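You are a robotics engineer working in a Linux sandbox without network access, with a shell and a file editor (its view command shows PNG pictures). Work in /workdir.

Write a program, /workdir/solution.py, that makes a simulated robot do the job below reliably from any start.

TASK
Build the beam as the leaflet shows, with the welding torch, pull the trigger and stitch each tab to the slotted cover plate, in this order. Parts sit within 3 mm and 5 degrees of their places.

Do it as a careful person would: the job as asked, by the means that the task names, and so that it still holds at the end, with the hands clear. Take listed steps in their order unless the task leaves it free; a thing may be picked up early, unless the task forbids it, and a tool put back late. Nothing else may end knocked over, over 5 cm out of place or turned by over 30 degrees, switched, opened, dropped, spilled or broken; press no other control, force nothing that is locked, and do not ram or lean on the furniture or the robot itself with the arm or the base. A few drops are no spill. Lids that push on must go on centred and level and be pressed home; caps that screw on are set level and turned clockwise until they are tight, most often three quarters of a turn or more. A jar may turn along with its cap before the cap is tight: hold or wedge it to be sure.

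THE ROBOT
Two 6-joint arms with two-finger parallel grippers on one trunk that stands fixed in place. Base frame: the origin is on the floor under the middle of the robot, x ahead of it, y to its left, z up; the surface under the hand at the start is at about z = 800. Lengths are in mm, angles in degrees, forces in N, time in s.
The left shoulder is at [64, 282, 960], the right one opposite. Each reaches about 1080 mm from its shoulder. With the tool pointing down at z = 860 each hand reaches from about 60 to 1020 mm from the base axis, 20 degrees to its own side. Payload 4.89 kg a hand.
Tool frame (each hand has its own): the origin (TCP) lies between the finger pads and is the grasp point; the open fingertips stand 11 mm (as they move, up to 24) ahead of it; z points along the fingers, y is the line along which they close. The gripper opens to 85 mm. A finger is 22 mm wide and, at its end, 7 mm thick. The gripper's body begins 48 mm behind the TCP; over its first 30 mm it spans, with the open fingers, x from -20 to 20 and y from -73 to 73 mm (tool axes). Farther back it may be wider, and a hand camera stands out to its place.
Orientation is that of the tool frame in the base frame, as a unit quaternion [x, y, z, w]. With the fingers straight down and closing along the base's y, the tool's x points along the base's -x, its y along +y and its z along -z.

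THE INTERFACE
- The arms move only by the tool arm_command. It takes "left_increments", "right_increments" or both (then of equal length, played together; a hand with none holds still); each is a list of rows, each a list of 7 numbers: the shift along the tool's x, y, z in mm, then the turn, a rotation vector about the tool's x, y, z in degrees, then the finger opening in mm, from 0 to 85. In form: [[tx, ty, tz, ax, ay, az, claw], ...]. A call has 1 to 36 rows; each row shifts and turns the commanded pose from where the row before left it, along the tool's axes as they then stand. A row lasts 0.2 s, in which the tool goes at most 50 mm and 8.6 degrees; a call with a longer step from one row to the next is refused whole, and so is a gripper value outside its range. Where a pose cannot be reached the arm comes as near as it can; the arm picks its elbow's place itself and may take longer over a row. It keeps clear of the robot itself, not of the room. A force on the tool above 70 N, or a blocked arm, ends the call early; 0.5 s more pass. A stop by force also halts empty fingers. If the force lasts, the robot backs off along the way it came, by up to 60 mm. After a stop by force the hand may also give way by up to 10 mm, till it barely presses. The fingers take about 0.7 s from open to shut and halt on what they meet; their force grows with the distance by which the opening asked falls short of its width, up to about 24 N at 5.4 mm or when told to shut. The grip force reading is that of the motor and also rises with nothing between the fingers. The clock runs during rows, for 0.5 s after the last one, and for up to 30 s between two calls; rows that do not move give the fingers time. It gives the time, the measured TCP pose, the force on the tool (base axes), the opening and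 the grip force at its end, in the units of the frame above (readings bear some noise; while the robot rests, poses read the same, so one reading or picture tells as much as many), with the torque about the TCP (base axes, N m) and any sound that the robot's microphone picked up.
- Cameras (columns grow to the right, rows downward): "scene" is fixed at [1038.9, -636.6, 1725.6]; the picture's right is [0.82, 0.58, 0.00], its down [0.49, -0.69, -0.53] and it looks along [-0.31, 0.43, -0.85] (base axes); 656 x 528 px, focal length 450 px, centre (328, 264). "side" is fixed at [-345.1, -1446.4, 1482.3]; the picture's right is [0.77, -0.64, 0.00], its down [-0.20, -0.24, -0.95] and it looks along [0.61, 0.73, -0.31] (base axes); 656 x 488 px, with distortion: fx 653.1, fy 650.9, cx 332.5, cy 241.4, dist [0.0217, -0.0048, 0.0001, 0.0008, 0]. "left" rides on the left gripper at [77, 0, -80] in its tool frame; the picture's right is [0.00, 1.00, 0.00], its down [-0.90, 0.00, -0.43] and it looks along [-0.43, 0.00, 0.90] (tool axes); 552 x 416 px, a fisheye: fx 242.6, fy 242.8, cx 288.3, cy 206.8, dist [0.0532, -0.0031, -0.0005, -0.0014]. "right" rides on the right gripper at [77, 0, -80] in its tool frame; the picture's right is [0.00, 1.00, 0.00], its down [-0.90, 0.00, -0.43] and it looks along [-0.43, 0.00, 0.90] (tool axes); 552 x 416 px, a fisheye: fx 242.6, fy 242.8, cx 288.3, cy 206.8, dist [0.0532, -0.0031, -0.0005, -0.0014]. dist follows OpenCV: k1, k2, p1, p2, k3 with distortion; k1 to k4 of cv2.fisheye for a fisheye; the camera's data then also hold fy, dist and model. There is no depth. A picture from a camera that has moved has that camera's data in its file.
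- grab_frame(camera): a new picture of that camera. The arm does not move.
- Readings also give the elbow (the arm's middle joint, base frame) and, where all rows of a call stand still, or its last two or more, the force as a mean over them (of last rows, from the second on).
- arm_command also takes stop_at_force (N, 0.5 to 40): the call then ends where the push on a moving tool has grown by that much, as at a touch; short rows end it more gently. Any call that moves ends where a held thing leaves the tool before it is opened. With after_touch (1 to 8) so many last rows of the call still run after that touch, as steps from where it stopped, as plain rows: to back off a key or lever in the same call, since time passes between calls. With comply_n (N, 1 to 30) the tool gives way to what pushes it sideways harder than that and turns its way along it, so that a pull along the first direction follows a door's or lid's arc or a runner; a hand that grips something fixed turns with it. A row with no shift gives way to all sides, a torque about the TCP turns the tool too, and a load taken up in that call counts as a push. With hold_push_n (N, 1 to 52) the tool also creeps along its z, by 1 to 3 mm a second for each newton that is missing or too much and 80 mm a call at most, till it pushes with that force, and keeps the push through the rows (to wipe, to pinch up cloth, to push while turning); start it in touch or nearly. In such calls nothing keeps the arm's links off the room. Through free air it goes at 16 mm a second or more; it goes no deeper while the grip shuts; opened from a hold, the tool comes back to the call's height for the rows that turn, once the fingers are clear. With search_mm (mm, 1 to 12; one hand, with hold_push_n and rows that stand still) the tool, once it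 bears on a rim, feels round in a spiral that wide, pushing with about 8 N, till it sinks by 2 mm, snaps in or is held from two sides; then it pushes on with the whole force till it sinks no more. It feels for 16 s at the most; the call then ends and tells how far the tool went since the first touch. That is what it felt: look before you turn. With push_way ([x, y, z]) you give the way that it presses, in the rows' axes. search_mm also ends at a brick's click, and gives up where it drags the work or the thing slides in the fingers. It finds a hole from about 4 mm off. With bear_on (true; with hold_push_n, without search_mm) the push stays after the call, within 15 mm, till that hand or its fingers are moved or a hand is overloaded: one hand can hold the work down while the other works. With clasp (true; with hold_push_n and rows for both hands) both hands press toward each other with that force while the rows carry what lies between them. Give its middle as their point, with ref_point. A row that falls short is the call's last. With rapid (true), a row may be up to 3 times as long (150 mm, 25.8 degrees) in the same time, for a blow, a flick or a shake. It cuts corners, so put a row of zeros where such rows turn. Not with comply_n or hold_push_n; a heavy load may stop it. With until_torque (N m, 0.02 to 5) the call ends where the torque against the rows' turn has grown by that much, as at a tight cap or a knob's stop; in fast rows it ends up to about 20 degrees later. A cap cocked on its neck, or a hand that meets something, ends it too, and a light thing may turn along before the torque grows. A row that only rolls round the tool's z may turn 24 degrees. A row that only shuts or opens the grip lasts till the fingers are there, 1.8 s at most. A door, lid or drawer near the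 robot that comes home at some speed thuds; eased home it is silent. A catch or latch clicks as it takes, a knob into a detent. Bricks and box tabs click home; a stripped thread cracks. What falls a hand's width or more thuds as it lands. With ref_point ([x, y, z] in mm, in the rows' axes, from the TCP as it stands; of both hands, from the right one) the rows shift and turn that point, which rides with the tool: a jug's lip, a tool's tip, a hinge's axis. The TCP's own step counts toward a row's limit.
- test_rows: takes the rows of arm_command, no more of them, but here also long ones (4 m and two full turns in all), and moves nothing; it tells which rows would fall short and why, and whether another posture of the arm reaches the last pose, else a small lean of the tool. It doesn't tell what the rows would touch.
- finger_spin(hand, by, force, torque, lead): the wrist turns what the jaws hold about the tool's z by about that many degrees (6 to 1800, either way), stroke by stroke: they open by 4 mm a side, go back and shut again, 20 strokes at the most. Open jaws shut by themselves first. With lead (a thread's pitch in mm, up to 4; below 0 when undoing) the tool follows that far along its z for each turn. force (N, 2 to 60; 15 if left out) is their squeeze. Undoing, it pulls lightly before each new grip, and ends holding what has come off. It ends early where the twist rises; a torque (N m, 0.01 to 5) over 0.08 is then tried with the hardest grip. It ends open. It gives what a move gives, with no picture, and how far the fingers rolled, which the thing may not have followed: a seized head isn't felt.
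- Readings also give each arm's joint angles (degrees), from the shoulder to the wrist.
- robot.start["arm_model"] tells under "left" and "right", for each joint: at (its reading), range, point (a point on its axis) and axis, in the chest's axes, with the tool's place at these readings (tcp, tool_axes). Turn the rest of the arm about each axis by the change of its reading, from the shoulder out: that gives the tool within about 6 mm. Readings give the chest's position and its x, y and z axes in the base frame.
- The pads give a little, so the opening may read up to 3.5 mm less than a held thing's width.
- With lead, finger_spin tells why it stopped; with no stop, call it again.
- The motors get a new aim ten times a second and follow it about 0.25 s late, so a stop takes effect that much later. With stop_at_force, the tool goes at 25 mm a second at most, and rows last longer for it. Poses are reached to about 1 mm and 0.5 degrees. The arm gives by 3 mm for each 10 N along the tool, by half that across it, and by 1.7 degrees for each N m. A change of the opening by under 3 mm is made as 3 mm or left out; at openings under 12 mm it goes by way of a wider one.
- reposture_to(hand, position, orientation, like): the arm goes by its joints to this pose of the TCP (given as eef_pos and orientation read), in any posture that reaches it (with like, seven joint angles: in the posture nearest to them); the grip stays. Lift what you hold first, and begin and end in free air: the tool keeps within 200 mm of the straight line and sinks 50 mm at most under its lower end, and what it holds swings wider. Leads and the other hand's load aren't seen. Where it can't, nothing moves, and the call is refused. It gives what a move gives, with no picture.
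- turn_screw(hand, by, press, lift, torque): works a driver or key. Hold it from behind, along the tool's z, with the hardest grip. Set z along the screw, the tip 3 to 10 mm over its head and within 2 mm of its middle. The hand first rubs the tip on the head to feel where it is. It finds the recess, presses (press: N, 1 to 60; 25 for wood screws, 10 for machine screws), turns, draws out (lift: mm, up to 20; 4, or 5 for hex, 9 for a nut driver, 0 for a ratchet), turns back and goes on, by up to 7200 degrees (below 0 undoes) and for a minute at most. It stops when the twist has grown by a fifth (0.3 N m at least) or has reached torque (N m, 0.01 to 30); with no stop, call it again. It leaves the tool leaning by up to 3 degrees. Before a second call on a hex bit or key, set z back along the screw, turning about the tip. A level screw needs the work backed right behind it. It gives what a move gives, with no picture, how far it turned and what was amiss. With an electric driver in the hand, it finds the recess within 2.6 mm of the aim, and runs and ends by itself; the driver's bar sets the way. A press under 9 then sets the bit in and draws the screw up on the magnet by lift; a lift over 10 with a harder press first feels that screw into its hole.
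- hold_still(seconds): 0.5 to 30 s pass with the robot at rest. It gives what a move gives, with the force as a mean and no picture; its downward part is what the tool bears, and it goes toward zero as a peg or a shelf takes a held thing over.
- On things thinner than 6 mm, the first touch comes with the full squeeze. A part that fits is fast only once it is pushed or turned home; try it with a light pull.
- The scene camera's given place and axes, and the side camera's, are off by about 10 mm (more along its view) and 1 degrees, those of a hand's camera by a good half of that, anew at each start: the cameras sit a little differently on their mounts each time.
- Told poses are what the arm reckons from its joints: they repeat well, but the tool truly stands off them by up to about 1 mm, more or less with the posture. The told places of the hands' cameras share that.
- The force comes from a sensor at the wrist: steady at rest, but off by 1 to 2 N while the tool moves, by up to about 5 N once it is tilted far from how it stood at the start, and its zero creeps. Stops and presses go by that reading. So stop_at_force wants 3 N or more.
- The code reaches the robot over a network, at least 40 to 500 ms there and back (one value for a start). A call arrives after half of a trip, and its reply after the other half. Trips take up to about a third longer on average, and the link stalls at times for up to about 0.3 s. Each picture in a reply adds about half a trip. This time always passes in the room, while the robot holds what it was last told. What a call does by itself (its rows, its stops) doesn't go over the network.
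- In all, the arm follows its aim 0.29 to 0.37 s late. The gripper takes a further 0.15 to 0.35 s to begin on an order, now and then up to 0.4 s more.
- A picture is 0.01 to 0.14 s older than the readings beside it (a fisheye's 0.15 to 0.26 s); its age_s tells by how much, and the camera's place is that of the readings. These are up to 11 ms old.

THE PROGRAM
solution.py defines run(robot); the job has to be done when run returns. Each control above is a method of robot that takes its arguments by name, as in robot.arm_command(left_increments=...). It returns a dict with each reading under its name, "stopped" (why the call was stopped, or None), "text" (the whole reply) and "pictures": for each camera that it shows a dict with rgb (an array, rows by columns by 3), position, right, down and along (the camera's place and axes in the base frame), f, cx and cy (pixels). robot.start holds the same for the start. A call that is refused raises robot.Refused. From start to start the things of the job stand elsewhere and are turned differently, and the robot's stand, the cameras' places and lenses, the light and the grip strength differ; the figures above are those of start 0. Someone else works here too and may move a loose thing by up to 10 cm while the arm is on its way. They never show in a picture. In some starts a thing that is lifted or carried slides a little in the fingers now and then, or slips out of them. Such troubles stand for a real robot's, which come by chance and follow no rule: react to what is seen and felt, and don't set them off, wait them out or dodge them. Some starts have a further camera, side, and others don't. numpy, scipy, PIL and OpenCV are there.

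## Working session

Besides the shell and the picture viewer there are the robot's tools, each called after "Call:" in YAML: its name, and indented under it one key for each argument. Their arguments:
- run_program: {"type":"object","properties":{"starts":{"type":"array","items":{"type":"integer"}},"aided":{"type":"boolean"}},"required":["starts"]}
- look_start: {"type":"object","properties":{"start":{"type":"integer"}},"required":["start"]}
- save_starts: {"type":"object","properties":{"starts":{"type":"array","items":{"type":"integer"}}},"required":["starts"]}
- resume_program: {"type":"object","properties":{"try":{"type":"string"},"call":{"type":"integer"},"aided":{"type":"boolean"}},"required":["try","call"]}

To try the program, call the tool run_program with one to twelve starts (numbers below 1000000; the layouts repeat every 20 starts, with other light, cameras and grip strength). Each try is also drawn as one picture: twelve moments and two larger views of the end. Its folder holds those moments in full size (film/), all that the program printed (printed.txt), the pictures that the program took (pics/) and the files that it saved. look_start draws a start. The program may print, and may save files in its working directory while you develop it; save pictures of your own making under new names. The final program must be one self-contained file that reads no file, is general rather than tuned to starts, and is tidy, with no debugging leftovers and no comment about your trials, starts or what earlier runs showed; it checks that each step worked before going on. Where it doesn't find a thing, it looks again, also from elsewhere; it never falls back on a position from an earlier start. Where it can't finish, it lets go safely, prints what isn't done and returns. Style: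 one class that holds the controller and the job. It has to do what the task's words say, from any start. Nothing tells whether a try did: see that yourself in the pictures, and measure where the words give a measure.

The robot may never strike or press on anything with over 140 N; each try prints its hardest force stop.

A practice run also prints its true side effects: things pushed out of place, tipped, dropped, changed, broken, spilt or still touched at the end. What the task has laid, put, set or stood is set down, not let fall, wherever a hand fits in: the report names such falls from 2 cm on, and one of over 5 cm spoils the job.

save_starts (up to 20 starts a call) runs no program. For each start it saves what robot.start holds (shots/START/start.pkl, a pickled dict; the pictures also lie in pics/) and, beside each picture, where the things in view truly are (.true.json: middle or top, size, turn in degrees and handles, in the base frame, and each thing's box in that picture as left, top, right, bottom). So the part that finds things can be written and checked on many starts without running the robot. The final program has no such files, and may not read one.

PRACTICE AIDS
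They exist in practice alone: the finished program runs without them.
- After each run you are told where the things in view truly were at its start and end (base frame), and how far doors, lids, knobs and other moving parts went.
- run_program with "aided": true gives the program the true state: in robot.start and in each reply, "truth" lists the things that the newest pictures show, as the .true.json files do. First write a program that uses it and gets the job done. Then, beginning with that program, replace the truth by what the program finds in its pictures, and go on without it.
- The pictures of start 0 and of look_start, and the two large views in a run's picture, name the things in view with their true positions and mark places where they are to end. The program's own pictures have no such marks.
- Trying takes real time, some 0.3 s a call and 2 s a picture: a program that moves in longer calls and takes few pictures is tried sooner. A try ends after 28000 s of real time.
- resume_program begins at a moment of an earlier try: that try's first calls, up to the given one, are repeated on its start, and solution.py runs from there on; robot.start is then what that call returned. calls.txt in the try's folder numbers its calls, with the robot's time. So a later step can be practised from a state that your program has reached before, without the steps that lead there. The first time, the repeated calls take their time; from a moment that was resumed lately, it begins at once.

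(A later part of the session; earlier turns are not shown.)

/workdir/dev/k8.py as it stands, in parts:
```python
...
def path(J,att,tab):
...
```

```bash
cd /workdir && sed -n 900,1340p solution.py
```

```text
        return inv(view.tool) @ T if share > .5 else held

    def seat_pose(self, part, held):
        """The tool's pose with the held part in its place."""
        goals = [self.jig @ part.place @ pose(rz=flip) @ inv(held) for flip in (0, 180)]
        return max(goals, key=lambda goal: goal[:3, 0] @ vec(-1, 1, 0))

    def line_up(self, hand, part, held, clearance):
        """Holds the part just over its place, measuring part and jig in the same picture. None if it is lost."""
        for _ in range(4):
            goal = self.seat_pose(part, held)
            view = self.look_from(hand, placed(goal, [*goal[:2, 3], CARRY_Z]))
            if not self.holds(hand, part.thick):
                return None
            held = self.in_hand(view, part, held)
            if not self.refresh(view, 'jig', [(part.model.boxes, view.tool @ held)]):
                self.find(hand, 'jig')
                continue
            if np.linalg.norm((self.seat_pose(part, held) - view.tool)[:2, 3]) > 15:
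                continue
            self.go(hand, self.shifted(hand, pose(z=clearance) @ self.seat_pose(part, held)), step=12, rest=2)
            view = self.picture(hand)
            if not self.holds(hand, part.thick):
                return None
            held = self.in_hand(view, part, held)
            if self.refresh(view, 'jig', [(part.model.boxes, view.tool @ held)]):
                if np.linalg.norm((self.seat_pose(part, held) - view.tool)[:2, 3]) < 5:
                    return held
            self.rise(hand, CARRY_Z)
        raise Trouble('the jig does not stay in sight')

    def insert(self, hand, part, held):
        """Lowers the part into its place, feeling round for it where it stops short. False if it is lost."""
        for _ in range(3):
            held = self.line_up(hand, part, held, part.entry + 10)
            if held is None:
                return False
            seat, short = self.seat_pose(part, held), part.entry
            for x, y in FEELING:
                if y and short < part.entry - 2.5:
                    continue
                goal = seat @ pose(x, y)
                self.settle(hand, placed(goal, [*goal[:2, 3], self.measured(hand)[2, 3]]))
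                self.go(hand, self.shifted(hand, pose(z=-3) @ goal), step=4, stop_at_force=6)
                short = self.measured(hand)[2, 3] - seat[2, 3]
                if short < (15 if part.model is RIB else 2.5) or not self.holds(hand, part.thick):
                    return True
                self.go(hand, pose(z=4) @ self.aim[hand], step=5, rest=1)
            if short < part.entry - 2.5:
                self.go(hand, self.shifted(hand, pose(z=-3) @ seat), step=4, stop_at_force=6)
                return True
            self.rise(hand, CARRY_Z, step=10)
        raise Trouble(f'a {part.name} does not go into its place')

    def seated(self, hand, part):
        """The part's pose near its place in the jig, from a close view, or None."""
        place = self.jig @ part.place
        view = self.look_beside(hand, place, None)
        self.refresh(view, 'jig', [(part.model.boxes, place)])
        place, thing, screens = self.jig @ part.place, [(part.model, HERE)], self.others(part, 'jig')
        changes = [(x, 0, z, 0, 0, 0) for x in (-2, 0, 2) for z in range(43)]
        T = self.best_of([view], thing, place, changes, 1, screens)
        T, share = self.fit([view], thing, T, (2, 1, 3, 2, 2, 1), (3, 2, 2), screens)
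        return T if share > .45 else None

    def in_place(self, part, T):
        points = apply(inv(self.jig @ part.place) @ T, part.model.points)
        return np.abs(np.abs(points) - np.abs(part.model.points)).max() < (5 if part.model is RIB else 2.8)

    def fit_part(self, part):
        """Takes the part from its holder to its place, and from wherever it ends up if that does not work."""
        hand = self.hand_for(part, self.board @ part.home)
        self.park(OTHER[hand])
        T, part.state, self.blocked = self.locate(hand, part), 'loose', 0
        for _ in range(7):
            T = self.search(hand, part) if T is None else T
            if self.in_place(part, T):
                part.state = 'placed'
                return
            if T[2, 2] > UPRIGHT:
                hand = self.hand_for(part, T)
                self.park(OTHER[hand])
                held = self.pick(hand, T, *self.grip_on(part, T)[:2])
            else:
                held = self.turn_up(part, T)
                hand = 'left' if held is None else 'right'
            T = None
            if held is not None:
                self.blocked = 0
                inserted = self.insert(hand, part, pose(y=-held[1, 3]) @ held)
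                self.release(hand, part.thick)
                T = self.seated(hand, part) if inserted else None
        raise Trouble(f'a {part.name} does not go into its place')

    def build(self):
        self.park('left')
        self.calibrate('right')
        self.park('right')
        self.calibrate('left')
        self.find('left', 'board')
        for part in self.parts:
            self.fit_part(part)

    # ------------------------------------------------------------------ handling the torch

    @staticmethod
    def torch_at(point, position, yaw, pitch, roll=0.):
        """The torch with this point of it at position, turned left from the base's y, nose down and trigger down."""
        T = pose(rz=90 + yaw) @ pose(ry=pitch) @ pose(rx=-roll)
        return placed(T, position - T[:3, :3] @ point[:3, 3])

    def watch(self, views, T, pivot, changes, blur):
        """The held torch's pose, which may have moved by such changes about the pivot on it since it was at T."""
        things = [(model, inv(pivot) @ at) for model, at in TORCH]
        G = self.lock_on(views, things, T @ pivot, changes, blur, (4, 4, 4, 4, 4, 4))
        G, share = self.fit(views, things, G, (8, 8, 8, 8, 8, 8), (3, 2, 2))
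        if share < .6:
            raise Trouble('the torch is not where the hands should have it')
        return G @ inv(pivot)

    def watch_carried(self, views, T):
        return self.watch(views, T, CARRY_GRIP, spread(x=(6, 6), z=(16, 4), ry=(18, 2), rz=(12, 1)), 2)

    def see_nozzle(self):
        """Measures the nozzle in a new view of the left camera, and returns that view."""
        view = self.picture('left')
        nozzle = [(NOZZLE, inv(NECK) @ TIP)]
        for held, changes in ((self.in_left, spread(x=(4, 4), z=(12, 3), ry=(10, 1.25), rz=(7, 1))),
                              (inv(NECK_GRIP), spread(x=(8, 4), z=(9, 3), ry=(20, 1.25), rz=(8, 1))),
                              (self.in_left, spread(x=(8, 4), z=(36, 4), ry=(16, 2), rz=(7, 1)))):
            found = self.lock_on([view], nozzle, view.tool @ held @ NECK, changes, 1.2, (4, 2, 4, 0, 4, 4))
            found, share = self.fit([view], nozzle, found, (20, 4, 20, 0, 20, 20), (3, 2, 2, 2))
            if share > .72:
                self.in_left = inv(view.tool) @ found @ inv(NECK)
                view.screens.append((NOZZLE_SCREEN, found @ inv(NECK) @ TIP))
                return view
        raise Trouble('the nozzle is not where the hands should have it')

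    def watch_hanging(self):
        views = [self.see_nozzle(), self.picture('right')]
        views[0].screens.pop()
        T = self.watch(views, views[0].tool @ self.in_left, NECK, spread(rx=(24, 1), ry=(3, 1), rz=(2, .5)), 2.5)
        self.in_left = inv(views[0].tool) @ T
        return T

    def carry(self, T, goal, hands, **options):
        """Takes the torch from the pose T to goal with these hands. Returns goal."""
        change = goal @ inv(T)
        stopped = self.move({hand: change @ self.aim[hand] for hand in hands}, about=apply(T, TIP[:3, 3]),
                            **{'step': 10, 'turn': 3, **options})
        if min(self.width(hand) for hand in hands) < 10:
            raise Trouble('the torch slipped out of a hand')
        if stopped and 'stop_at_force' not in options:
            raise Trouble(f'the torch could not be carried: {stopped}')
        return goal

    def find_torch(self):
        """Looks for the torch. Once handled it may have fallen onto something, so its lean is measured too."""
        self.find('right', 'torch')
        if self.torch_home is not None:
            views = [self.look_at('right', apply(self.torch, vec(along, 0, 20)), 260, yaw, tilt, 85)
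                     for along, yaw, tilt in ((0, 0, 0), (130, 0, -25), (60, 60, 0))]
            things, flat = self.things_of('torch'), pose(*self.torch[:2, 3], TABLE_Z, rz=heading(self.torch))
            shifts = spread(x=(21, 3), y=(21, 3), rz=(6, 2))
            guesses = [self.best_of(views, things, flat @ propped(pitch, roll), shifts, 2)
                       for pitch in range(0, 17, 4) for roll in range(-40, 41, 20)]
            T, share = max((self.fit(views, things, T, (8,) * 6) for T in guesses), key=lambda fit: fit[1])
            if share > .62:
                self.torch = T

    def take_torch(self):
        """Picks the torch up by its handle with the right hand. Returns its pose."""
        self.find_torch()
        for _ in range(6):
            goal = self.torch @ LYING @ CARRY_GRIP
            if not self.refresh(self.look_from('right', goal @ pose(z=-90), 65), 'torch'):
                self.find_torch()
                continue
            goal = self.torch @ LYING @ CARRY_GRIP
            self.go('right', goal @ pose(z=-35), step=20, rest=1)
            self.settle('right', goal @ pose(z=-35))
            if not self.go('right', self.shifted('right', goal), step=10, stop_at_force=8):
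                if self.grip('right', 0) > 28:
                    if self.torch_home is None:
                        self.torch_home = self.torch @ LYING
                    self.in_right = inv(self.aim['right']) @ self.torch @ LYING
                    self.rise('right', goal[2, 3] + 20, step=4)
                    if self.width('right') > 28:
                        self.rise('right', goal[2, 3] + 90, step=7)
                    if self.width('right') > 28:
                        return self.aim['right'] @ self.in_right
            self.grip('right', 65)
            self.rise('right', CARRY_Z)
        raise Trouble('the torch could not be picked up')

    def hand_over(self, T):
        """Takes the torch's neck in the left hand too, and lowers its handle to where it can hang."""
        for along in range(-170, 90, 10):
            stage = self.torch_at(HERE, apply(self.jig, vec(along, -135, 115)), 12, -3)
            hanging = self.torch_at(NECK, [*apply(stage, NECK[:3, 3])[:2], 935], 12, -17)
            if self.overreach('left', hanging @ NECK_GRIP) < -8:
                break
        T = self.carry(T, stage, ['right'], rest=3)
        views = [self.picture('right')]
        T = self.watch_carried(views, T)
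        self.go('left', self.reachable('left', pose(z=60) @ T @ NECK_GRIP @ pose(20, 70, -70)), 55, step=45)
        for offset in (pose(20, 70, -70), pose(0, 0, -60)):
            views.append(self.look_from('left', T @ NECK_GRIP @ offset))
            T = self.watch_carried(views, T)
        self.go('left', self.shifted('left', T @ NECK_GRIP), step=12, rest=1, stop_at_force=8)
        if not 10 < self.grip('left', 0) < 20:
            raise Trouble('the neck of the torch was missed')
        self.in_left = inv(NECK_GRIP)
        self.carry(T, hanging, HANDS, rest=2)

    def regrip(self, grip):
        """Moves the right hand to this grip while the torch hangs from the left one. Returns the torch's pose."""
        self.grip('right', 85)
        T = self.watch_hanging()
        here = inv(T) @ self.measured('right')
        self.go('right', T @ placed(grip, (here[0, 3], grip[1, 3], max(here[2, 3], grip[2, 3]))), step=10, turn=5)
        self.go('right', T @ grip, step=10, turn=5, rest=2)
        T = self.watch_hanging()
        self.settle('right', T @ grip)
        self.in_right = inv(grip)
        if self.grip('right', 0) < 28:
            raise Trouble('the handle of the torch was missed')
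        return T

    def hand_back(self):
        """Takes the hanging torch's weight in the right hand and frees the left one. Returns the torch's pose."""
        if self.width('left') < 10:
            raise Trouble('the torch slipped out of the left hand')
        T = self.regrip(CARRY_GRIP)
        T = self.carry(T, self.torch_at(NECK, apply(T, NECK[:3, 3]), heading(T) - 90, -3), HANDS, rest=2)
        self.grip('left', 55)
        self.go('left', self.aim['left'] @ pose(z=apply(self.in_left, NECK[:3, 3])[2] - 65), step=15)
        views = [self.look_from('left', self.aim['left'] @ pose(20, 70, -10)), self.picture('right')]
        self.park('left')
        return self.watch_carried(views, T)

    def lay_down(self, T):
        """Sets the torch down where it lay, and takes the right hand away."""
        self.set_down('right', self.torch_home @ inv(T) @ self.aim['right'])
        self.torch = self.torch_home @ inv(LYING)

    def torch_is_back(self):
        """Whether the torch is seen lying where it was taken from."""
        self.find('right', 'torch')
        off = parts_of(inv(self.torch_home) @ self.torch @ LYING)
        return np.linalg.norm(off[:3]) < 20 and abs(off[5]) < 6

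    # ------------------------------------------------------------------ welding

    def tip(self):
        """Where the wire's tip is, in the jig's frame."""
        return apply(inv(self.jig) @ self.measured('left') @ self.in_left, TIP[:3, 3])

    def guide(self, points):
        """Leads the wire's tip with both hands through these points of the jig's frame, a row for each."""
        shifts = (np.array(points, float) - self.tip()) @ self.jig[:3, :3].T
        stopped = self.send({hand: [pose(*shift) @ self.aim[hand] for shift in shifts] for hand in HANDS})
        if stopped:
            raise Trouble(f'the torch could not be guided: {stopped}')

    def tip_to(self, *point):
        count = int(np.linalg.norm(point - self.tip()) / 8) + 1
        self.guide([*np.linspace(self.tip(), point, count + 1)[1:], point, point, point])

    def see_work(self):
        """Measures the nozzle and the cover plate in one view, and returns that view."""
        view = self.see_nozzle()
        T, share = self.track(view, [(COVER, self.parts[-1].place)], self.jig, 0, self.beads())
        if share < .55:
            raise Trouble('the beam is not where it was')
        self.jig = T
        slide = parts_of(inv(NECK) @ NECK_GRIP @ self.in_left @ NECK)
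        if abs(slide[2]) > 14 or abs(slide[4]) > 18:
            raise Trouble('the neck of the torch slides in the fingers')
        if self.width('right') < 37:
            raise Trouble('the trigger is no longer pulled')
        return view

    def beads(self):
        return [(BEAD, self.jig @ pose(x)) for x in self.struck]

    def hover(self, x):
        """Brings the wire over the near end of the tab at x, steep enough to touch first."""
        spot = vec(x, STRIKE, COVER_TOP + 10)
        for _ in range(5):
            self.tip_to(*spot)
            T = self.see_work().tool @ self.in_left
            wire = T @ TIP
            lack = WIRE_SLOPE + np.degrees(np.arcsin(wire[2, 0]))
            if lack > 3:
                turned = pose(0, 0, 0, *lack * unit(np.cross(vec(0, 0, 1), wire[:3, 0])))
                self.carry(T, pose(*wire[:3, 3]) @ turned @ pose(*-wire[:3, 3]) @ T, HANDS, turn=1.5)
            elif np.linalg.norm(spot - self.tip()) < 2.5:
                return
        raise Trouble('the wire does not stay over its tab')

    def gap_shades(self, x):
        """Draws the torch back to look at the tab at x.

        Returns, for each millimetre of it, the shade of the darkest 2 mm across the slot as a share of the plate's.
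        """
        across, along = np.meshgrid(np.arange(-12, 12.1, .5), np.arange(-8, 8.1))
        slot = np.abs(across[0]) <= 2.5
        for back in (24, 30, 36):
            self.tip_to(x - 2, STRIKE + back, COVER_TOP + 18)
            view = self.see_work()
            points = apply(self.jig, np.stack([x + across, along, np.full(along.shape, COVER_TOP)], -1))
            if self.in_sight(view, points[:, slot].reshape(-1, 3)).all():
                shade = self.sample(view.rgb, self.project(view, points)).mean(2)
                seam = np.sort(shade[:, slot], axis=1) / np.median(shade[np.abs(across) >= 8])
                return np.where(seam[:, -1] > .8, seam[:, :4].mean(1), 0)
        raise Trouble('a tab does not come into sight')

    def stitch(self, x):
        """Strikes the arc with a touch and draws the wire along over the tab at x, till a bead hides its dark gap."""
        start, end, up = vec(x, STRIKE, COVER_TOP), vec(x, FINISH, COVER_TOP), vec(0, 0, 1)
        depths = [1.5, 1.5, 3., 3.]
        shades = self.gap_shades(x)
        open_gap = self.struck.setdefault(x, np.median(shades))
        while np.sum(shades < open_gap + .17) > 2:
            if not depths:
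                raise Trouble('the torch lays no bead')
            depth = depths.pop(0)
            seam = np.linspace(start, end, 26) + (3.5 - depth) * up
            self.hover(x)
            self.guide([start + 6 * up, start + 3 * up, start, start - depth * up, start - depth * up, *seam[1:],
                        seam[-1], end + 8 * up, end + 16 * up])
            self.last = self.robot.hold_still(seconds=3)
            shades = self.gap_shades(x)
        self.open_tabs.remove(x)

    def stitch_tabs(self):
        """Pulls the trigger, stands the torch up over the beam, stitches the open tabs and lets it hang again."""
        T = self.regrip(TRIGGER_GRIP)
        untwisted = self.aim['left'] @ inv(NECK_GRIP)
        T = self.carry(T, pose(*apply(T, NECK[:3, 3]) - apply(untwisted, NECK[:3, 3])) @ untwisted, ['right'])
        held, path = inv(self.aim['left']) @ T, [T]
        first, hanging = apply(T, TIP[:3, 3]), vec(heading(T) - 90, -np.degrees(np.arcsin(T[2, 0])), 0)
        try:
            for stage in (.25, .5, .75, 1):
                tip = first + stage * (apply(self.jig, vec(75, 0, COVER_TOP + 38)) - first)
                goal = self.torch_at(TIP, tip, *(hanging + stage * (WELDING - hanging)))
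                path.append(self.carry(path[-1], goal, HANDS, rest=3))
                view = self.see_nozzle()
                if stage == .5 and not self.refresh(view, 'jig', self.beads()):
                    if not self.spot(view, 'jig'):
                        raise Trouble('the beam was not found')
            self.see_work()
            for x in list(self.open_tabs):
                self.stitch(x)
        finally:
            self.swing_back(held, path[:-1])

    def swing_back(self, held, path):
        """Takes the torch, held so in the left hand, back along this path to where it hangs."""
        if self.width('left') < 10:
            raise Trouble('the torch slipped out of the left hand')
        if self.width('right') < 28:
            self.grip('right', 85)
            self.go('right', self.aim['right'] @ pose(z=-70), step=15)
        T = self.aim['left'] @ held
        for goal in [pose(z=20) @ T, *path[::-1]]:
            T = self.carry(T, goal, HANDS)

    def weld(self):
        """Stitches the tabs and puts the torch back; after a mishap the torch is set down and taken anew."""
        self.park('left')
        for _ in range(5):
            try:
                T = self.take_torch()
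                if self.open_tabs:
                    self.hand_over(T)
                    try:
                        self.stitch_tabs()
                    except Trouble as trouble:
                        print(f'Stitching was broken off: {trouble}.')
                    T = self.hand_back()
                self.lay_down(T)
            except Trouble as trouble:
                print(f'The torch is set down: {trouble}.')
                self.let_go()
            if not self.open_tabs and self.torch_is_back():
                self.torch_home = None
                return
        raise Trouble('the torch could not be worked')

    # ------------------------------------------------------------------ the job

    def set_down(self, hand, goal):
        """Takes the hand over the goal, lowers it till what it holds bears on something, and lets go."""
        self.rise(hand, goal[2, 3] + 90, step=10)
        self.go(hand, placed(goal, [*goal[:2, 3], self.aim[hand][2, 3]]), step=10, turn=3)
        self.go(hand, pose(z=55) @ goal, step=10, rest=3)
        self.go(hand, pose(z=-6) @ goal, step=4, stop_at_force=8)
        self.grip(hand, min(85, self.width(hand) + 30))
        self.go(hand, self.aim[hand] @ pose(z=-50), step=10)

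    def let_go(self):
        """Sets down whatever is still held, a part in its holder and the torch on the table, and parks the hands."""
        holders = [hand for hand in HANDS if self.opening[hand] == 0 and self.width(hand) > 2]
        for hand in HANDS:
            if hand not in holders[:1]:
                self.grip(hand, 85 if hand == 'right' else 55)
                if self.aim[hand][2, 3] < 1050:
                    self.go(hand, self.aim[hand] @ pose(z=-60), step=15)
                self.park(hand)
        for hand in holders[:1]:
            goals = [self.over(self.board @ part.home, part.grip) for part in self.parts if part.state == 'loose']
            if not goals and hand == 'right':
                goals = [self.torch_home @ inv(self.in_right)]
            goals = goals or [pose(-y / 8, y) @ self.torch_home @ NECK_GRIP for y in range(0, 400, 20)]
            goal = min(goals, key=lambda goal: max(0, self.overreach(hand, pose(z=100) @ goal)))
            self.set_down(hand, self.reachable(hand, goal))
            self.park(hand)

    def work(self):
        """Does the job, or else lets go safely and prints what is not done."""
        try:
            self.build()
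            self.weld()
            self.park('right')
            print('The beam is built, each tab is stitched and the torch is back in its place.')
        except (Trouble, self.robot.Refused) as trouble:
            missing = [part.name for part in self.parts if part.state != 'placed']
            undone = [f'still to be fitted: {", ".join(missing)}'] if missing else []
            undone += [f'tabs still to be stitched: {len(self.open_tabs)}'] if self.open_tabs else []
            undone += ['the torch may not be back in its place'] if self.torch_home is not None else []
            print(f'Stopped because {trouble}; {"; ".join(undone)}.')
            try:
                self.let_go()
            except (Trouble, self.robot.Refused) as trouble:
                print(f'The hands could not be cleared: {trouble}.')


def run(robot):
    BeamJob(robot).work()
```

```bash
cd /workdir && ls runs | tail -5; ls runs/092* | head -40; cat dev/fin.py
```

```text
092_start107
092_start108
092_start109
092_start110
092_start111
runs/092_start100:
calls.txt
film
film.png
pics
printed.txt
solution.py

runs/092_start101:
calls.txt
film
film.png
pics
printed.txt
solution.py

runs/092_start102:
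calls.txt
film
film.png
pics
printed.txt
solution.py

runs/092_start103:
calls.txt
film
film.png
pics
printed.txt
solution.py

runs/092_start104:
calls.txt
film
film.png
pics
printed.txt
solution.py

# bead sheet for runs of the final file: python fin.py RUN [starts]
import sys,glob,os,json,cv2,numpy as np
rows=[]
for d in sorted(glob.glob(f'/workdir/runs/{sys.argv[1]}*'), key=lambda p:int(p.split('start')[-1])):
    if len(sys.argv)>2 and d.split('start')[-1] not in sys.argv[2:]: continue
    fs=[f for f in sorted(glob.glob(d+'/pics/*.png'),key=lambda f:int(os.path.basename(f).split('_')[0])) if not os.path.basename(f).startswith('000')]
    calls=[l.split() for l in open(d+'/calls.txt') if l.strip()]
    grabs=[i for i,c in enumerate(calls) if c[-1]=='grab_frame']
    assert len(grabs)==len(fs),(len(grabs),len(fs))
    holds=[i for i,c in enumerate(calls) if c[-1]=='hold_still' and float(c[1])-float(calls[i-1][1])>3]
    tiles=[]
    for h in holds[:6]:
        k=next(n for n,g in enumerate(grabs) if g>h)
        a=cv2.imread(fs[k])[20:170,270:488]
        tiles.append(cv2.resize(a,(232,160),interpolation=cv2.INTER_CUBIC))
    while len(tiles)<5: tiles.append(np.zeros((160,232,3),np.uint8))
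    e=cv2.imread(fs[-1])[100:260,370:530]
    row=np.hstack(tiles[:5]+[cv2.resize(e,(160,160))])
    cv2.putText(row,os.path.basename(d)+f' passes {len(holds)}',(5,150),0,.5,(0,255,255),1)
    rows.append(row); print(os.path.basename(d),len(holds),open(d+'/printed.txt').read().strip()[-200:])
cv2.imwrite('/workdir/pics/a.png',np.vstack(rows))
```

```bash
cd /workdir && for s in 100 101 102 103 104 105 106 107 108 109 110 111; do echo -n "$s calls $(wc -l < runs/092_start$s/calls.txt) pics $(ls runs/092_start$s/pics/*.png | wc -l) : "; ls runs/092_start$s/pics/*.png | xargs -n1 basename | sort -n | sed 's/.*_//; s/.png//' | cut -c1 | tr -d '\n'; echo; done; head -5 runs/092_start100/calls.txt; cat runs/092_start100/printed.txt
```

```text
100 calls 403 pics 86 : lrssrrrrrrrlllllllllllllllrrrrrrrrrrrllllllllllllllllrrrlllrlrllllllllllllllllllrlrlrr
101 calls 339 pics 79 : lrssrrrrrrrlllllllllllllllllllllllllllllllllllrrrlllrlrllllllllllllllllllrlrlrr
102 calls 342 pics 79 : lrssrrrrrrrlllllllllllllllllllllllllllllllllllrrrlllrlrllllllllllllllllllrlrlrr
103 calls 370 pics 93 : lrssrrrrrrrlllllllllllllllllllllllllllllllllllllllllllllllllrrrlllrlrllllllllllllllllllrlrlrr
104 calls 339 pics 79 : lrssrrrrrrrlllllllllllllllllllllllllllllllllllrrrlllrlrllllllllllllllllllrlrlrr
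105 calls 325 pics 79 : lrssrrrrrrrlllllllrrrrllllrrrrrrrrllllllllrrrrrrrlllrlrllllllllllllllllllrlrlrr
106 calls 339 pics 79 : lrssrrrrrrrlllllllllllllllllllllllllllllllllllrrrlllrlrllllllllllllllllllrlrlrr
107 calls 329 pics 79 : lrssrrrrrrrlllllllllllllllllllllllllllllllllllrrrlllrlrllllllllllllllllllrlrlrr
108 calls 326 pics 79 : lrssrrrrrrrlllllllllllllllllllllllllllllllllllrrrlllrlrllllllllllllllllllrlrlrr
109 calls 313 pics 79 : lrssrrrrrrrlllllllllllllllllllllllllllllllllllrrrlllrlrllllllllllllllllllrlrlrr
110 calls 313 pics 79 : lrssrrrrrrrlllllllllllllllllllllllllllllllllllrrrlllrlrllllllllllllllllllrlrlrr
111 calls 345 pics 82 : lrssrrrrrrrlllllllllllllllllllllllllllllllllllrrrrrrlllrlrllllllllllllllllllrlrlrr
1 2.2 s arm_command
2 4.4 s arm_command
3 4.7 s grab_frame
4 10.3 s arm_command
5 10.6 s grab_frame
The beam is built, each tab is stitched and the torch is back in its place.
```

```bash
cd /workdir && cat > dev/sheet.py <<'E'
# contact sheet of a run's hand pictures: python sheet.py DIR first last
import sys,glob,os,cv2,numpy as np
d=sys.argv[1]
fs=[f for f in sorted(glob.glob(d+'/pics/*.png'),key=lambda f:int(os.path.basename(f).split('_')[0])) if not os.path.basename(f).startswith('000')]
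a,b=int(sys.argv[2]),int(sys.argv[3])
tiles=[]
for k,f in list(enumerate(fs))[a:b]:
    im=cv2.resize(cv2.imread(f),(207,156),interpolation=cv2.INTER_AREA)
    cv2.putText(im,f'{k} {os.path.basename(f)[:-4]}',(3,12),0,.42,(0,255,255),1)
    tiles.append(im)
while len(tiles)%8: tiles.append(np.zeros_like(tiles[0]))
cv2.imwrite('/workdir/pics/a.png',np.vstack([np.hstack(tiles[i:i+8]) for i in range(0,len(tiles),8)]))
E
python dev/sheet.py runs/092_start100 14 70
```

```text
(no output)
```

View /workdir/pics/a.png

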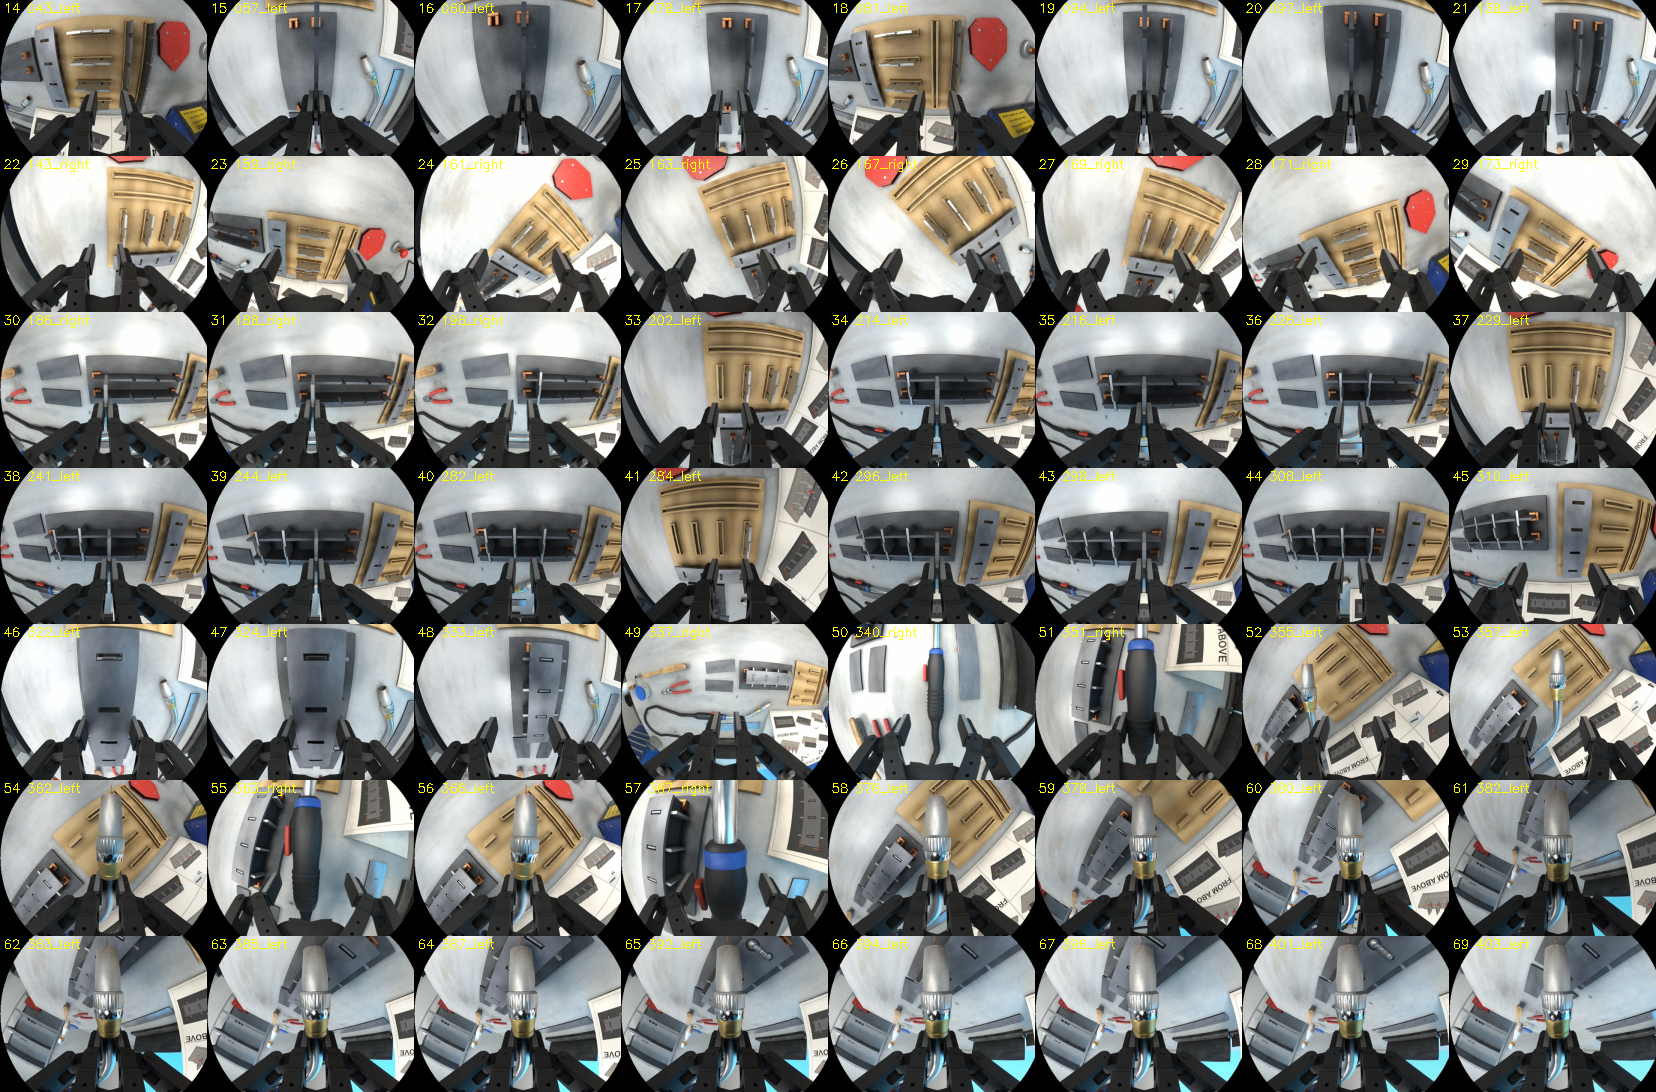

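```bash
cd /workdir && python dev/sheet.py runs/092_start103 14 62 && cp pics/a.png pics/b.png && python dev/sheet.py runs/092_start111 40 56; sed -n 125,170p runs/092_start100/calls.txt | awk '{printf "%s:%s:%s ", $1,$2,$4}'
```

```text
125:215.5:arm_command 126:216.7:arm_command 127:219.1:arm_command 128:220.2:arm_command 129:221.4:arm_command 130:225.3:arm_command 131:225.5:grab_frame 132:228.5:arm_command 133:228.7:grab_frame 134:231.7:arm_command 135:232.0:grab_frame 136:263.9:arm_command 137:264.2:grab_frame 138:267.0:arm_command 139:267.2:grab_frame 140:270.0:arm_command 141:270.3:grab_frame 142:273.0:arm_command 143:273.3:grab_frame 144:278.4:arm_command 145:279.9:arm_command 146:281.3:arm_command 147:282.8:arm_command 148:284.2:arm_command 149:286.6:arm_command 150:289.3:arm_command 151:290.7:arm_command 152:292.4:arm_command 153:296.0:arm_command 154:296.3:grab_frame 155:298.2:arm_command 156:298.5:grab_frame 157:300.3:arm_command 158:301.7:arm_command 159:303.2:arm_command 160:304.6:arm_command 161:308.1:arm_command 162:310.6:arm_command 163:312.0:arm_command 164:313.4:arm_command 165:313.7:grab_frame 166:315.3:arm_command 167:317.5:arm_command 168:321.2:arm_command 169:321.4:grab_frame 170:323.3:arm_command 
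```

View /workdir/pics/b.png

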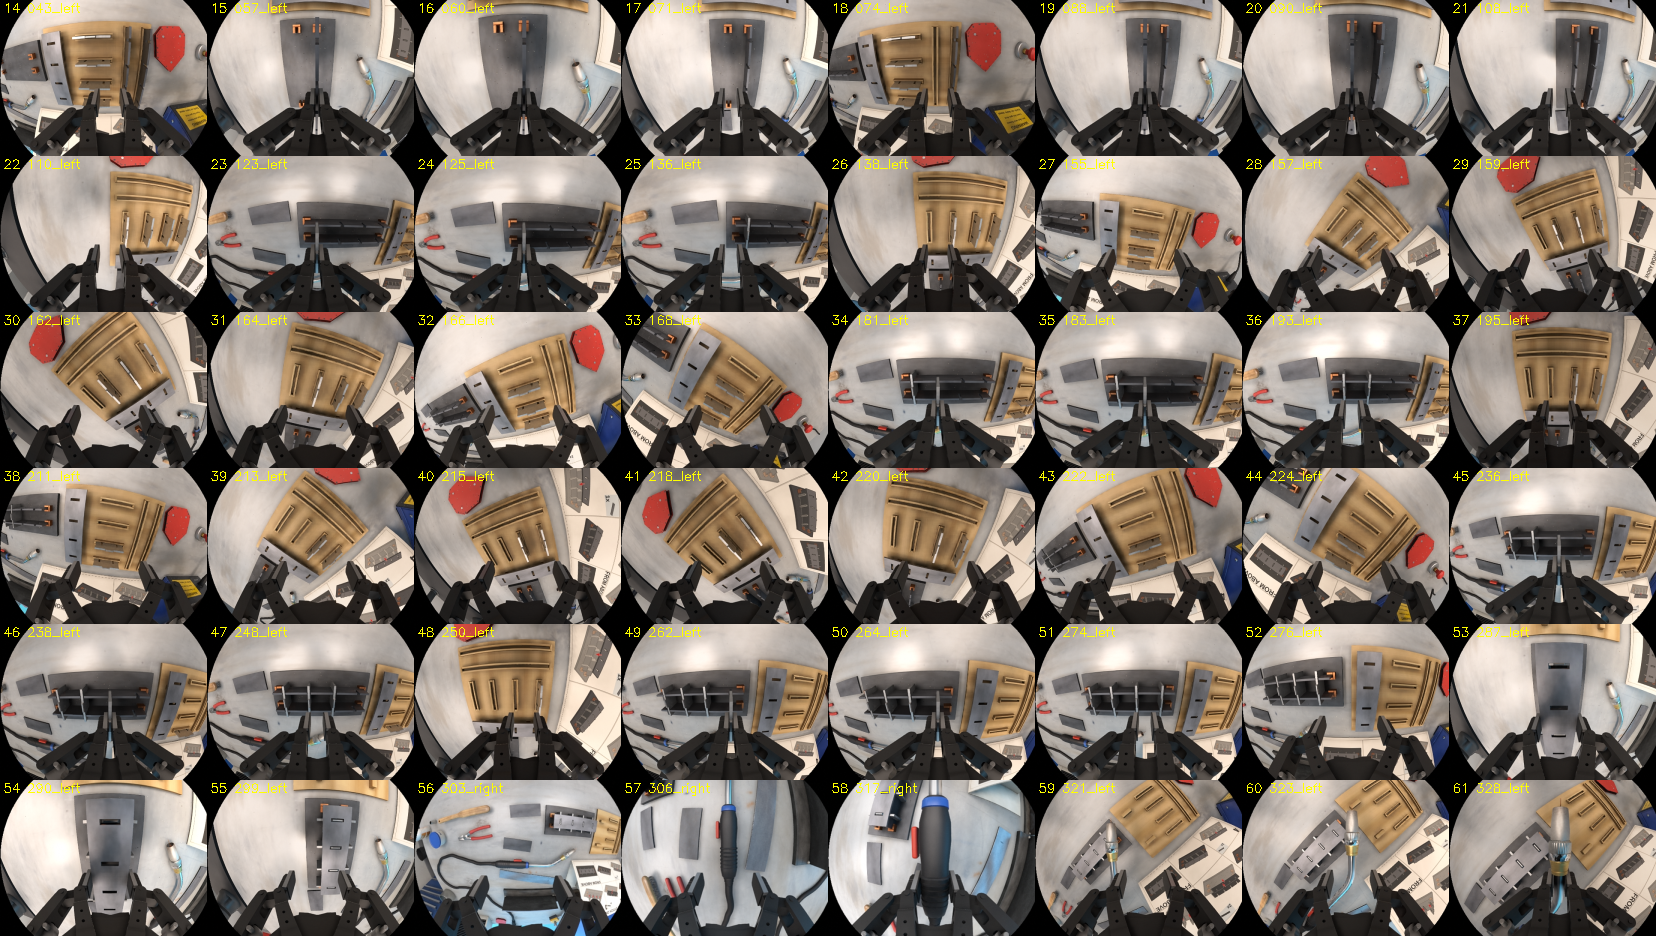

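View /workdir/pics/a.png

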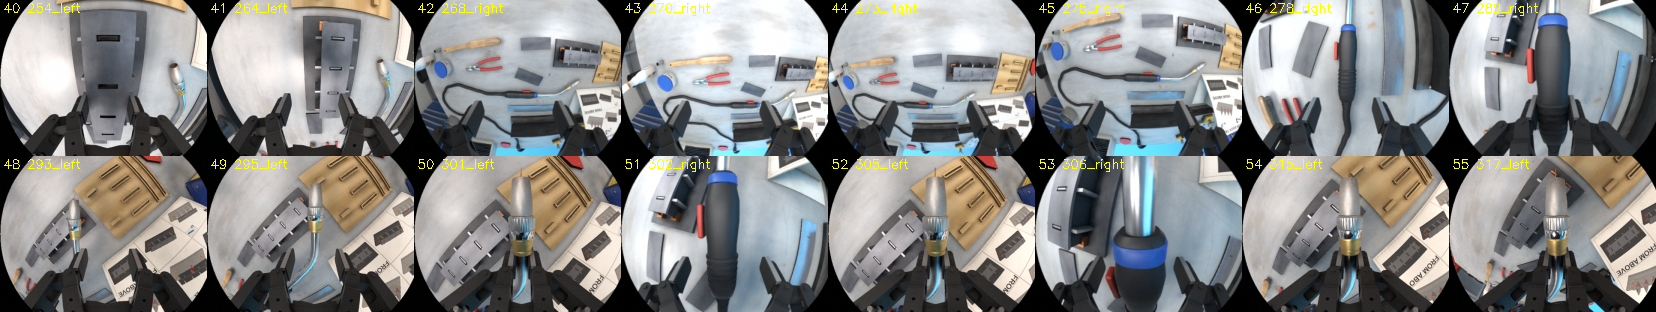

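```bash
cd /workdir && ls dev src; cat dev/mk.sh; cat dev/final.py; ls runs/092_start111/pics | sed -n 85,100p; cat runs/092_start111/pics/268_right.json
```

```text
dev:
base.py
bd.py
beads.py
cal.py
cnt.py
cont.py
crop.py
d1.py
d2.py
dbg.py
e1.py
e10.py
e11.py
e12.py
e13.py
e14.py
e15.py
e16.py
e17.py
e18.py
e19.py
e2.py
e20.py
e21.py
e22.py
e23.py
e24.py
e25.py
e26.py
e27.py
e3.py
e4.py
e5.py
e6.py
e7.py
e8.py
e9.py
fin.py
fin2.py
final.py
full.py
glow.py
gs.py
k1.py
k2.py
k3.py
k4.py
k5.py
k6.py
k7.py
k8.py
kin.py
l1.py
m004left.pkl
mk.sh
oc.py
off.py
pr.py
pr2.py
pr3.py
pr4.py
r1.py
r10.py
r11.py
r12.py
r13.py
r2.py
r20.py
r3.py
r4.py
r5.py
r6.py
r7.py
r8.py
r9.py
r99.py
rch.py
sc.py
scan.py
sheet.py
show.py
st2.py
st3.py
st4.py
st5.py
strips.pkl
strips.py
strips2.pkl
sv.py
t1.py
t10.py
t11.py
t12.py
t13.py
t14.py
t15.py
t16.py
t17.py
t18.py
t19.py
t2.py
t20.py
t21.py
t22.py
t23.py
t24.py
t25.py
t26.py
t27.py
t28.py
t29.py
t3.py
t30.py
t31.py
t32.py
t33.py
t34.py
t35.py
t36.py
t37.py
t38.py
t39.py
t4.py
t5.py
t6.py
t7.py
t8.py
t9.py
tmp.py
torchfit.pkl
tx.py
vis.py
w99.py
wo.py
wr.py

src:
p0_head.py
p1_move.py
p2_see.py
p3_find.py
p3_search.py
p4_build.py
p5_torch.py
p6_weld.py
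p7_job.py
p9_run.py
#!/bin/bash
cd /workdir; cat src/p[0-8]*.py dev/dbg.py dev/$1.py > solution.py; python -m py_compile solution.py
import glob,re
src=''.join(open(f).read() for f in sorted(glob.glob('/workdir/src/p*.py')))
src=''.join(l for l in src.splitlines(True) if not l.strip().startswith('self.note('))
assert 'note(' not in src
compile(src,'s','exec')
open('/workdir/solution.py','w').write(src)
for i,l in enumerate(src.splitlines(),1):
    if len(l)>120: print(i,len(l),l.strip()[:60])
print(len(src.splitlines()),'lines')
240_left.json
240_left.png
252_left.json
252_left.png
254_left.json
254_left.png
264_left.json
264_left.png
268_right.json
268_right.png
270_right.json
270_right.png
273_right.json
273_right.png
275_right.json
275_right.png
{"position": [573.5, -349.0, 1180.8], "right": [0.0011, 1.0, 0.0023], "down": [0.9035, -0.0019, 0.4284], "along": [0.4284, 0.0016, -0.9035], "f": 242.6, "cx": 288.3, "cy": 206.8, "fy": 242.8, "dist": [0.0532, -0.0031, -0.0005, -0.0014], "model": "fisheye", "age_s": 0.204}
```

```bash
cd /workdir && cat dev/off.py; echo ------; cat dev/cal.py; echo ------; cat dev/dbg.py | head -80; echo -----; ls -t dev | head -12; cat dev/$(ls -t dev | grep '^e2' | head -1)
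```

```text
import sys, glob, pickle, itertools, time
sys.path.insert(0,'/workdir/dev')
from PIL import Image
from vis import grid, load
_src=''.join(open(f).read() for f in sorted(glob.glob('/workdir/src/p*.py')))
exec(_src)
np.set_printoptions(suppress=True,precision=2,linewidth=200)
class Off(BeamJob):
    def __init__(s):
        s.mount={h:np.eye(4) for h in HANDS}; s.mount[None]=np.eye(4)
    def measured(s,h):
        T=np.eye(4); T[:3,:3]=Rotation.from_quat(s.last[h+'_orientation']).as_matrix(); T[:3,3]=s.last[h+'_eef_pos']; return T
    def width(s,h): return s.last[h+'_grip_width']
    def old(s,run,name,hand):
        d=load(run,name); s.last=d['last']; v=s.view_of(d['pic'],hand); v.raw=d['pic']['rgb']; v.truth=d['reply'].get('truth'); return v
    def draw(s,v,things,T,scale=2,screens=(),crop=None,gam=.75,im=None,col=None):
        if im is None: im=cv2.resize((255*np.clip(v.rgb*.85,0,1)**gam).astype(np.uint8),None,fx=scale,fy=scale,interpolation=cv2.INTER_CUBIC)
        p,w=s.outline(v,things,T,screens)
        if len(p):
            q,n=s.across(v,p,w,T); o,g=s.nearest_edges(v,q,n,2)
            for a,oo,gg in zip(q,o,g):
                cv2.circle(im,tuple(np.round((a+.5)*scale-.5).astype(int)),1,col or ((0,255,0) if abs(oo)<1 and gg>.037 else (255,0,0)),-1)
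        if crop=='auto':
            lo=np.maximum(q.min(0)-15,0)*scale; hi=(q.max(0)+15)*scale; im=im[int(lo[1]):int(hi[1]),int(lo[0]):int(hi[0])]
        elif crop: im=im[crop[1]*scale:crop[3]*scale,crop[0]*scale:crop[2]*scale]
        return im
def gridof(*axes): return list(itertools.product(*axes))
I4=np.eye(4)
def V(run,n,j=None):
    d=pickle.load(open(glob.glob(f'/workdir/runs/{run}*')[0]+f'/v{n:03d}.pkl','rb'))
    j=j or Off()
    j.last=d['last']; j.mount=dict(d['mount']); j.jig=d['jig']; j.board=d['board']
    j.parts=parts()
    for p,st in zip(j.parts,d['states']): p.state=st
    for k,x in d.get('more',{}).items(): setattr(j,k,x)
    j.note=lambda *a: print(*a)
    v=j.view_of(d['pic'],d['hand']); v.raw=d['pic']['rgb']; v.by=d['by']
    return j,v
class _R:
    def __init__(s): s.start=pickle.load(open('/workdir/shots/0/start.pkl','rb'))
def parts(): return BeamJob(_R()).parts
from vis import ruled
def rect(j,v,T,ur,vr,s=5,z=0,step=10,gam=.7):
    U,W=np.meshgrid(np.arange(ur[0],ur[1],1/s),np.arange(vr[0],vr[1],1/s))
    q=j.project(v,apply(T,np.stack([U,W,0*U+z],-1))).astype(np.float32)
    im=(255*np.clip(cv2.remap(v.rgb,q[...,0],q[...,1],cv2.INTER_CUBIC)*.85,0,1)**gam).astype(np.uint8)
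    im=ruled(im,ur,vr,s,step)
    return im
------
def run(robot):
    j = Dbg(robot)
    j.park('left'); j.calibrate('right'); j.park('right'); j.calibrate('left'); j.find('left', 'board'); j.park('left'); j.find('right', 'torch')
    j.keep('cal')
------


import pickle, traceback
np.set_printoptions(suppress=True, precision=2, linewidth=200)
class Dbg(BeamJob):
    count = 0; log = None
    def __init__(s, robot):
        if 'arm_model' not in robot.start: robot.start['arm_model'] = pickle.load(open('/workdir/shots/0/start.pkl', 'rb'))['arm_model']
        BeamJob.__init__(s, robot)
    def note(s, *a):
        a = [round(float(x), 2) if isinstance(x, (float, np.floating)) else x for x in a]
        with open('log.txt', 'a') as f: print(f"{s.last['time_s']:.0f}s", *a, file=f)
    def picture(s, hand):
        reply = s.robot.grab_frame(camera=hand); raw = reply['pictures'][hand]; s.truth = {t['name']: t for t in reply.get('truth') or []}
        v = s.view_of(raw, hand); s.count += 1
        d = dict(pic=raw, last={k: x for k, x in s.last.items() if k != 'pictures'}, hand=hand, mount=dict(s.mount), jig=s.jig, board=s.board, truth=s.truth, more=dict(torch=s.torch, T=getattr(s, 'T', None), in_left=s.in_left), states=[p.state for p in s.parts], by=[f.name for f in traceback.extract_stack()][-5:-1])
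        pickle.dump(d, open(f'v{s.count:03d}.pkl', 'wb')); s.note('pic', s.count, hand, *d['by'][1:])
        return v
    def move(s, goals, *a, **k):
        st = BeamJob.move(s, goals, *a, **k)
        heard = [l for l in s.last['text'].split('\n') if l.startswith('heard') or 'reach' in l or 'leant' in l]
        if (st and 'on the row' not in st) or heard: s.note('MOVE', st, heard, [f.name for f in traceback.extract_stack()][-5:-1])
        return st
    def watch(s, views, T, *a):
        T = BeamJob.watch(s, views, T, *a); s.T = T; s.check(T); return T
    def check(s, T):
        a, b, n = T[:3, :3].T
        o = ['   ypr', vec(heading(T) - 90, -np.degrees(np.arcsin(a[2])), np.degrees(np.arctan2(-b[2], n[2]))), 'H', T[:3, 3], 'tip', apply(T, TIP[:3, 3])]
        if getattr(s, 'checking', 0) and 'truth' in s.last:
            tr = {t['name']: t for c in ('scene', 'left') for t in s.robot.grab_frame(camera=c)['truth']}
            for name, p in (('torch trigger', (44.5, 22.7 - tr.get('torch trigger', {}).get('now', 0), 0)), ('gas nozzle', apply(TIP, (-31.5, 0, 0)))):
                if name in tr: o += [name[-7:], (vec(*tr[name]['centre']) - apply(T, p)) @ T[:3, :3], tr[name].get('now', '')]
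        s.note(*o)
    def restore(s, path):
        d = pickle.load(open(path, 'rb'))
        for p, st in zip(s.parts, d.pop('states')): p.state = st
        d.pop('count', 0); s.__dict__.update(d)
    def keep(s, name):
        s.note('KEEP', name); pickle.dump({k: v for k, v in s.__dict__.items() if k not in ('robot', 'last', 'parts', 'truth')} | {'states': [p.state for p in s.parts]}, open(name + '.pkl', 'wb'))
    def survey(s):
        s.park('right'); s.rise('left', 1000)
        for x in (-50, 50): s.look_at('left', apply(s.jig, vec(x, 0, 57)), 130, 0, 0, 85)
        a = s.aim['left']
        s.go('left', placed(pose(rz=25) @ pose(ry=-75) @ DOWN, s.jig[:3, 3] + (-60, 400, 260)), step=30, rest=2); s.picture('left')
        s.go('left', a, step=30)
    def see_work(s):
        v = BeamJob.see_work(s); s.note('  lag', *[(s.aim[h] - s.measured(h))[:3, 3] for h in HANDS])
        if 'torch trigger' in s.truth or 'welding torch' in s.truth: s.note('  truth', *[(k, s.truth[k]['centre']) for k in ('welding torch', 'gas nozzle') if k in s.truth], 'noz err', vec(*s.truth['gas nozzle']['centre']) - apply(v.tool @ s.in_left @ TIP, (-31.5, 0, 0)) if 'gas nozzle' in s.truth else '')
        return v
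    def see_nozzle(s):
        v = BeamJob.see_nozzle(s)
        if getattr(s, 'both', 0) and s.width('right') < 60:
            r = s.picture('right'); w = SimpleNamespace(**vars(v)); w.screens = v.screens[:-1]
            things = [(m, inv(NECK) @ at) for m, at in TORCH[::2]]; G0 = v.tool @ s.in_left @ NECK
            G = s.ranked([r], things, G0, spread(rx=(30, 1), ry=(2, 1), rz=(1, .5)), 2.5)[0]
            G, sh = s.fit([w, r], things, G, (8,) * 6, (5, 4, 3, 2, 2)); T = G @ inv(NECK); s.in_left = inv(v.tool) @ T
            a, b, n = T[:3, :3].T
            s.note('   BOTH ypr', vec(heading(T) - 90, -np.degrees(np.arcsin(a[2])), np.degrees(np.arctan2(-b[2], n[2]))), sh, 'in right', parts_of(TRIGGER_GRIP @ inv(r.tool) @ T))
        return v
-----
sheet.py
pr4.py
pr3.py
rch.py
w99.py
sc.py
scan.py
wr.py
gs.py
pr.py
pr2.py
r99.py
def run(robot):
    j = Dbg(robot)
    def show(t): print(t, 'lag', parts_of(inv(j.measured('left')) @ j.aim['left']), j.last['left_joint angles'], [l for l in j.last['text'].split('\n') if 'reach' in l or 'lean' in l or 'short' in l])
    def to(T, n=12):
        a = j.aim['left']; j.send({'left': [between(a, T, min(1, k / n)) for k in range(1, n + 3)]})
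    base = pose(700, 200, 1000) @ DOWN
    to(base); show('base')
    for over in (-10, 2, 6, 12, 30):
        g = j.reachable('left', pose(1000, 100, 1000) @ DOWN)
        d = unit(vec(*(g[:2, 3] - j.axis['left']), 0))
        to(pose(*d * (over + 15)) @ g); show(f'over {over}')
        to(base); show(' back')
```

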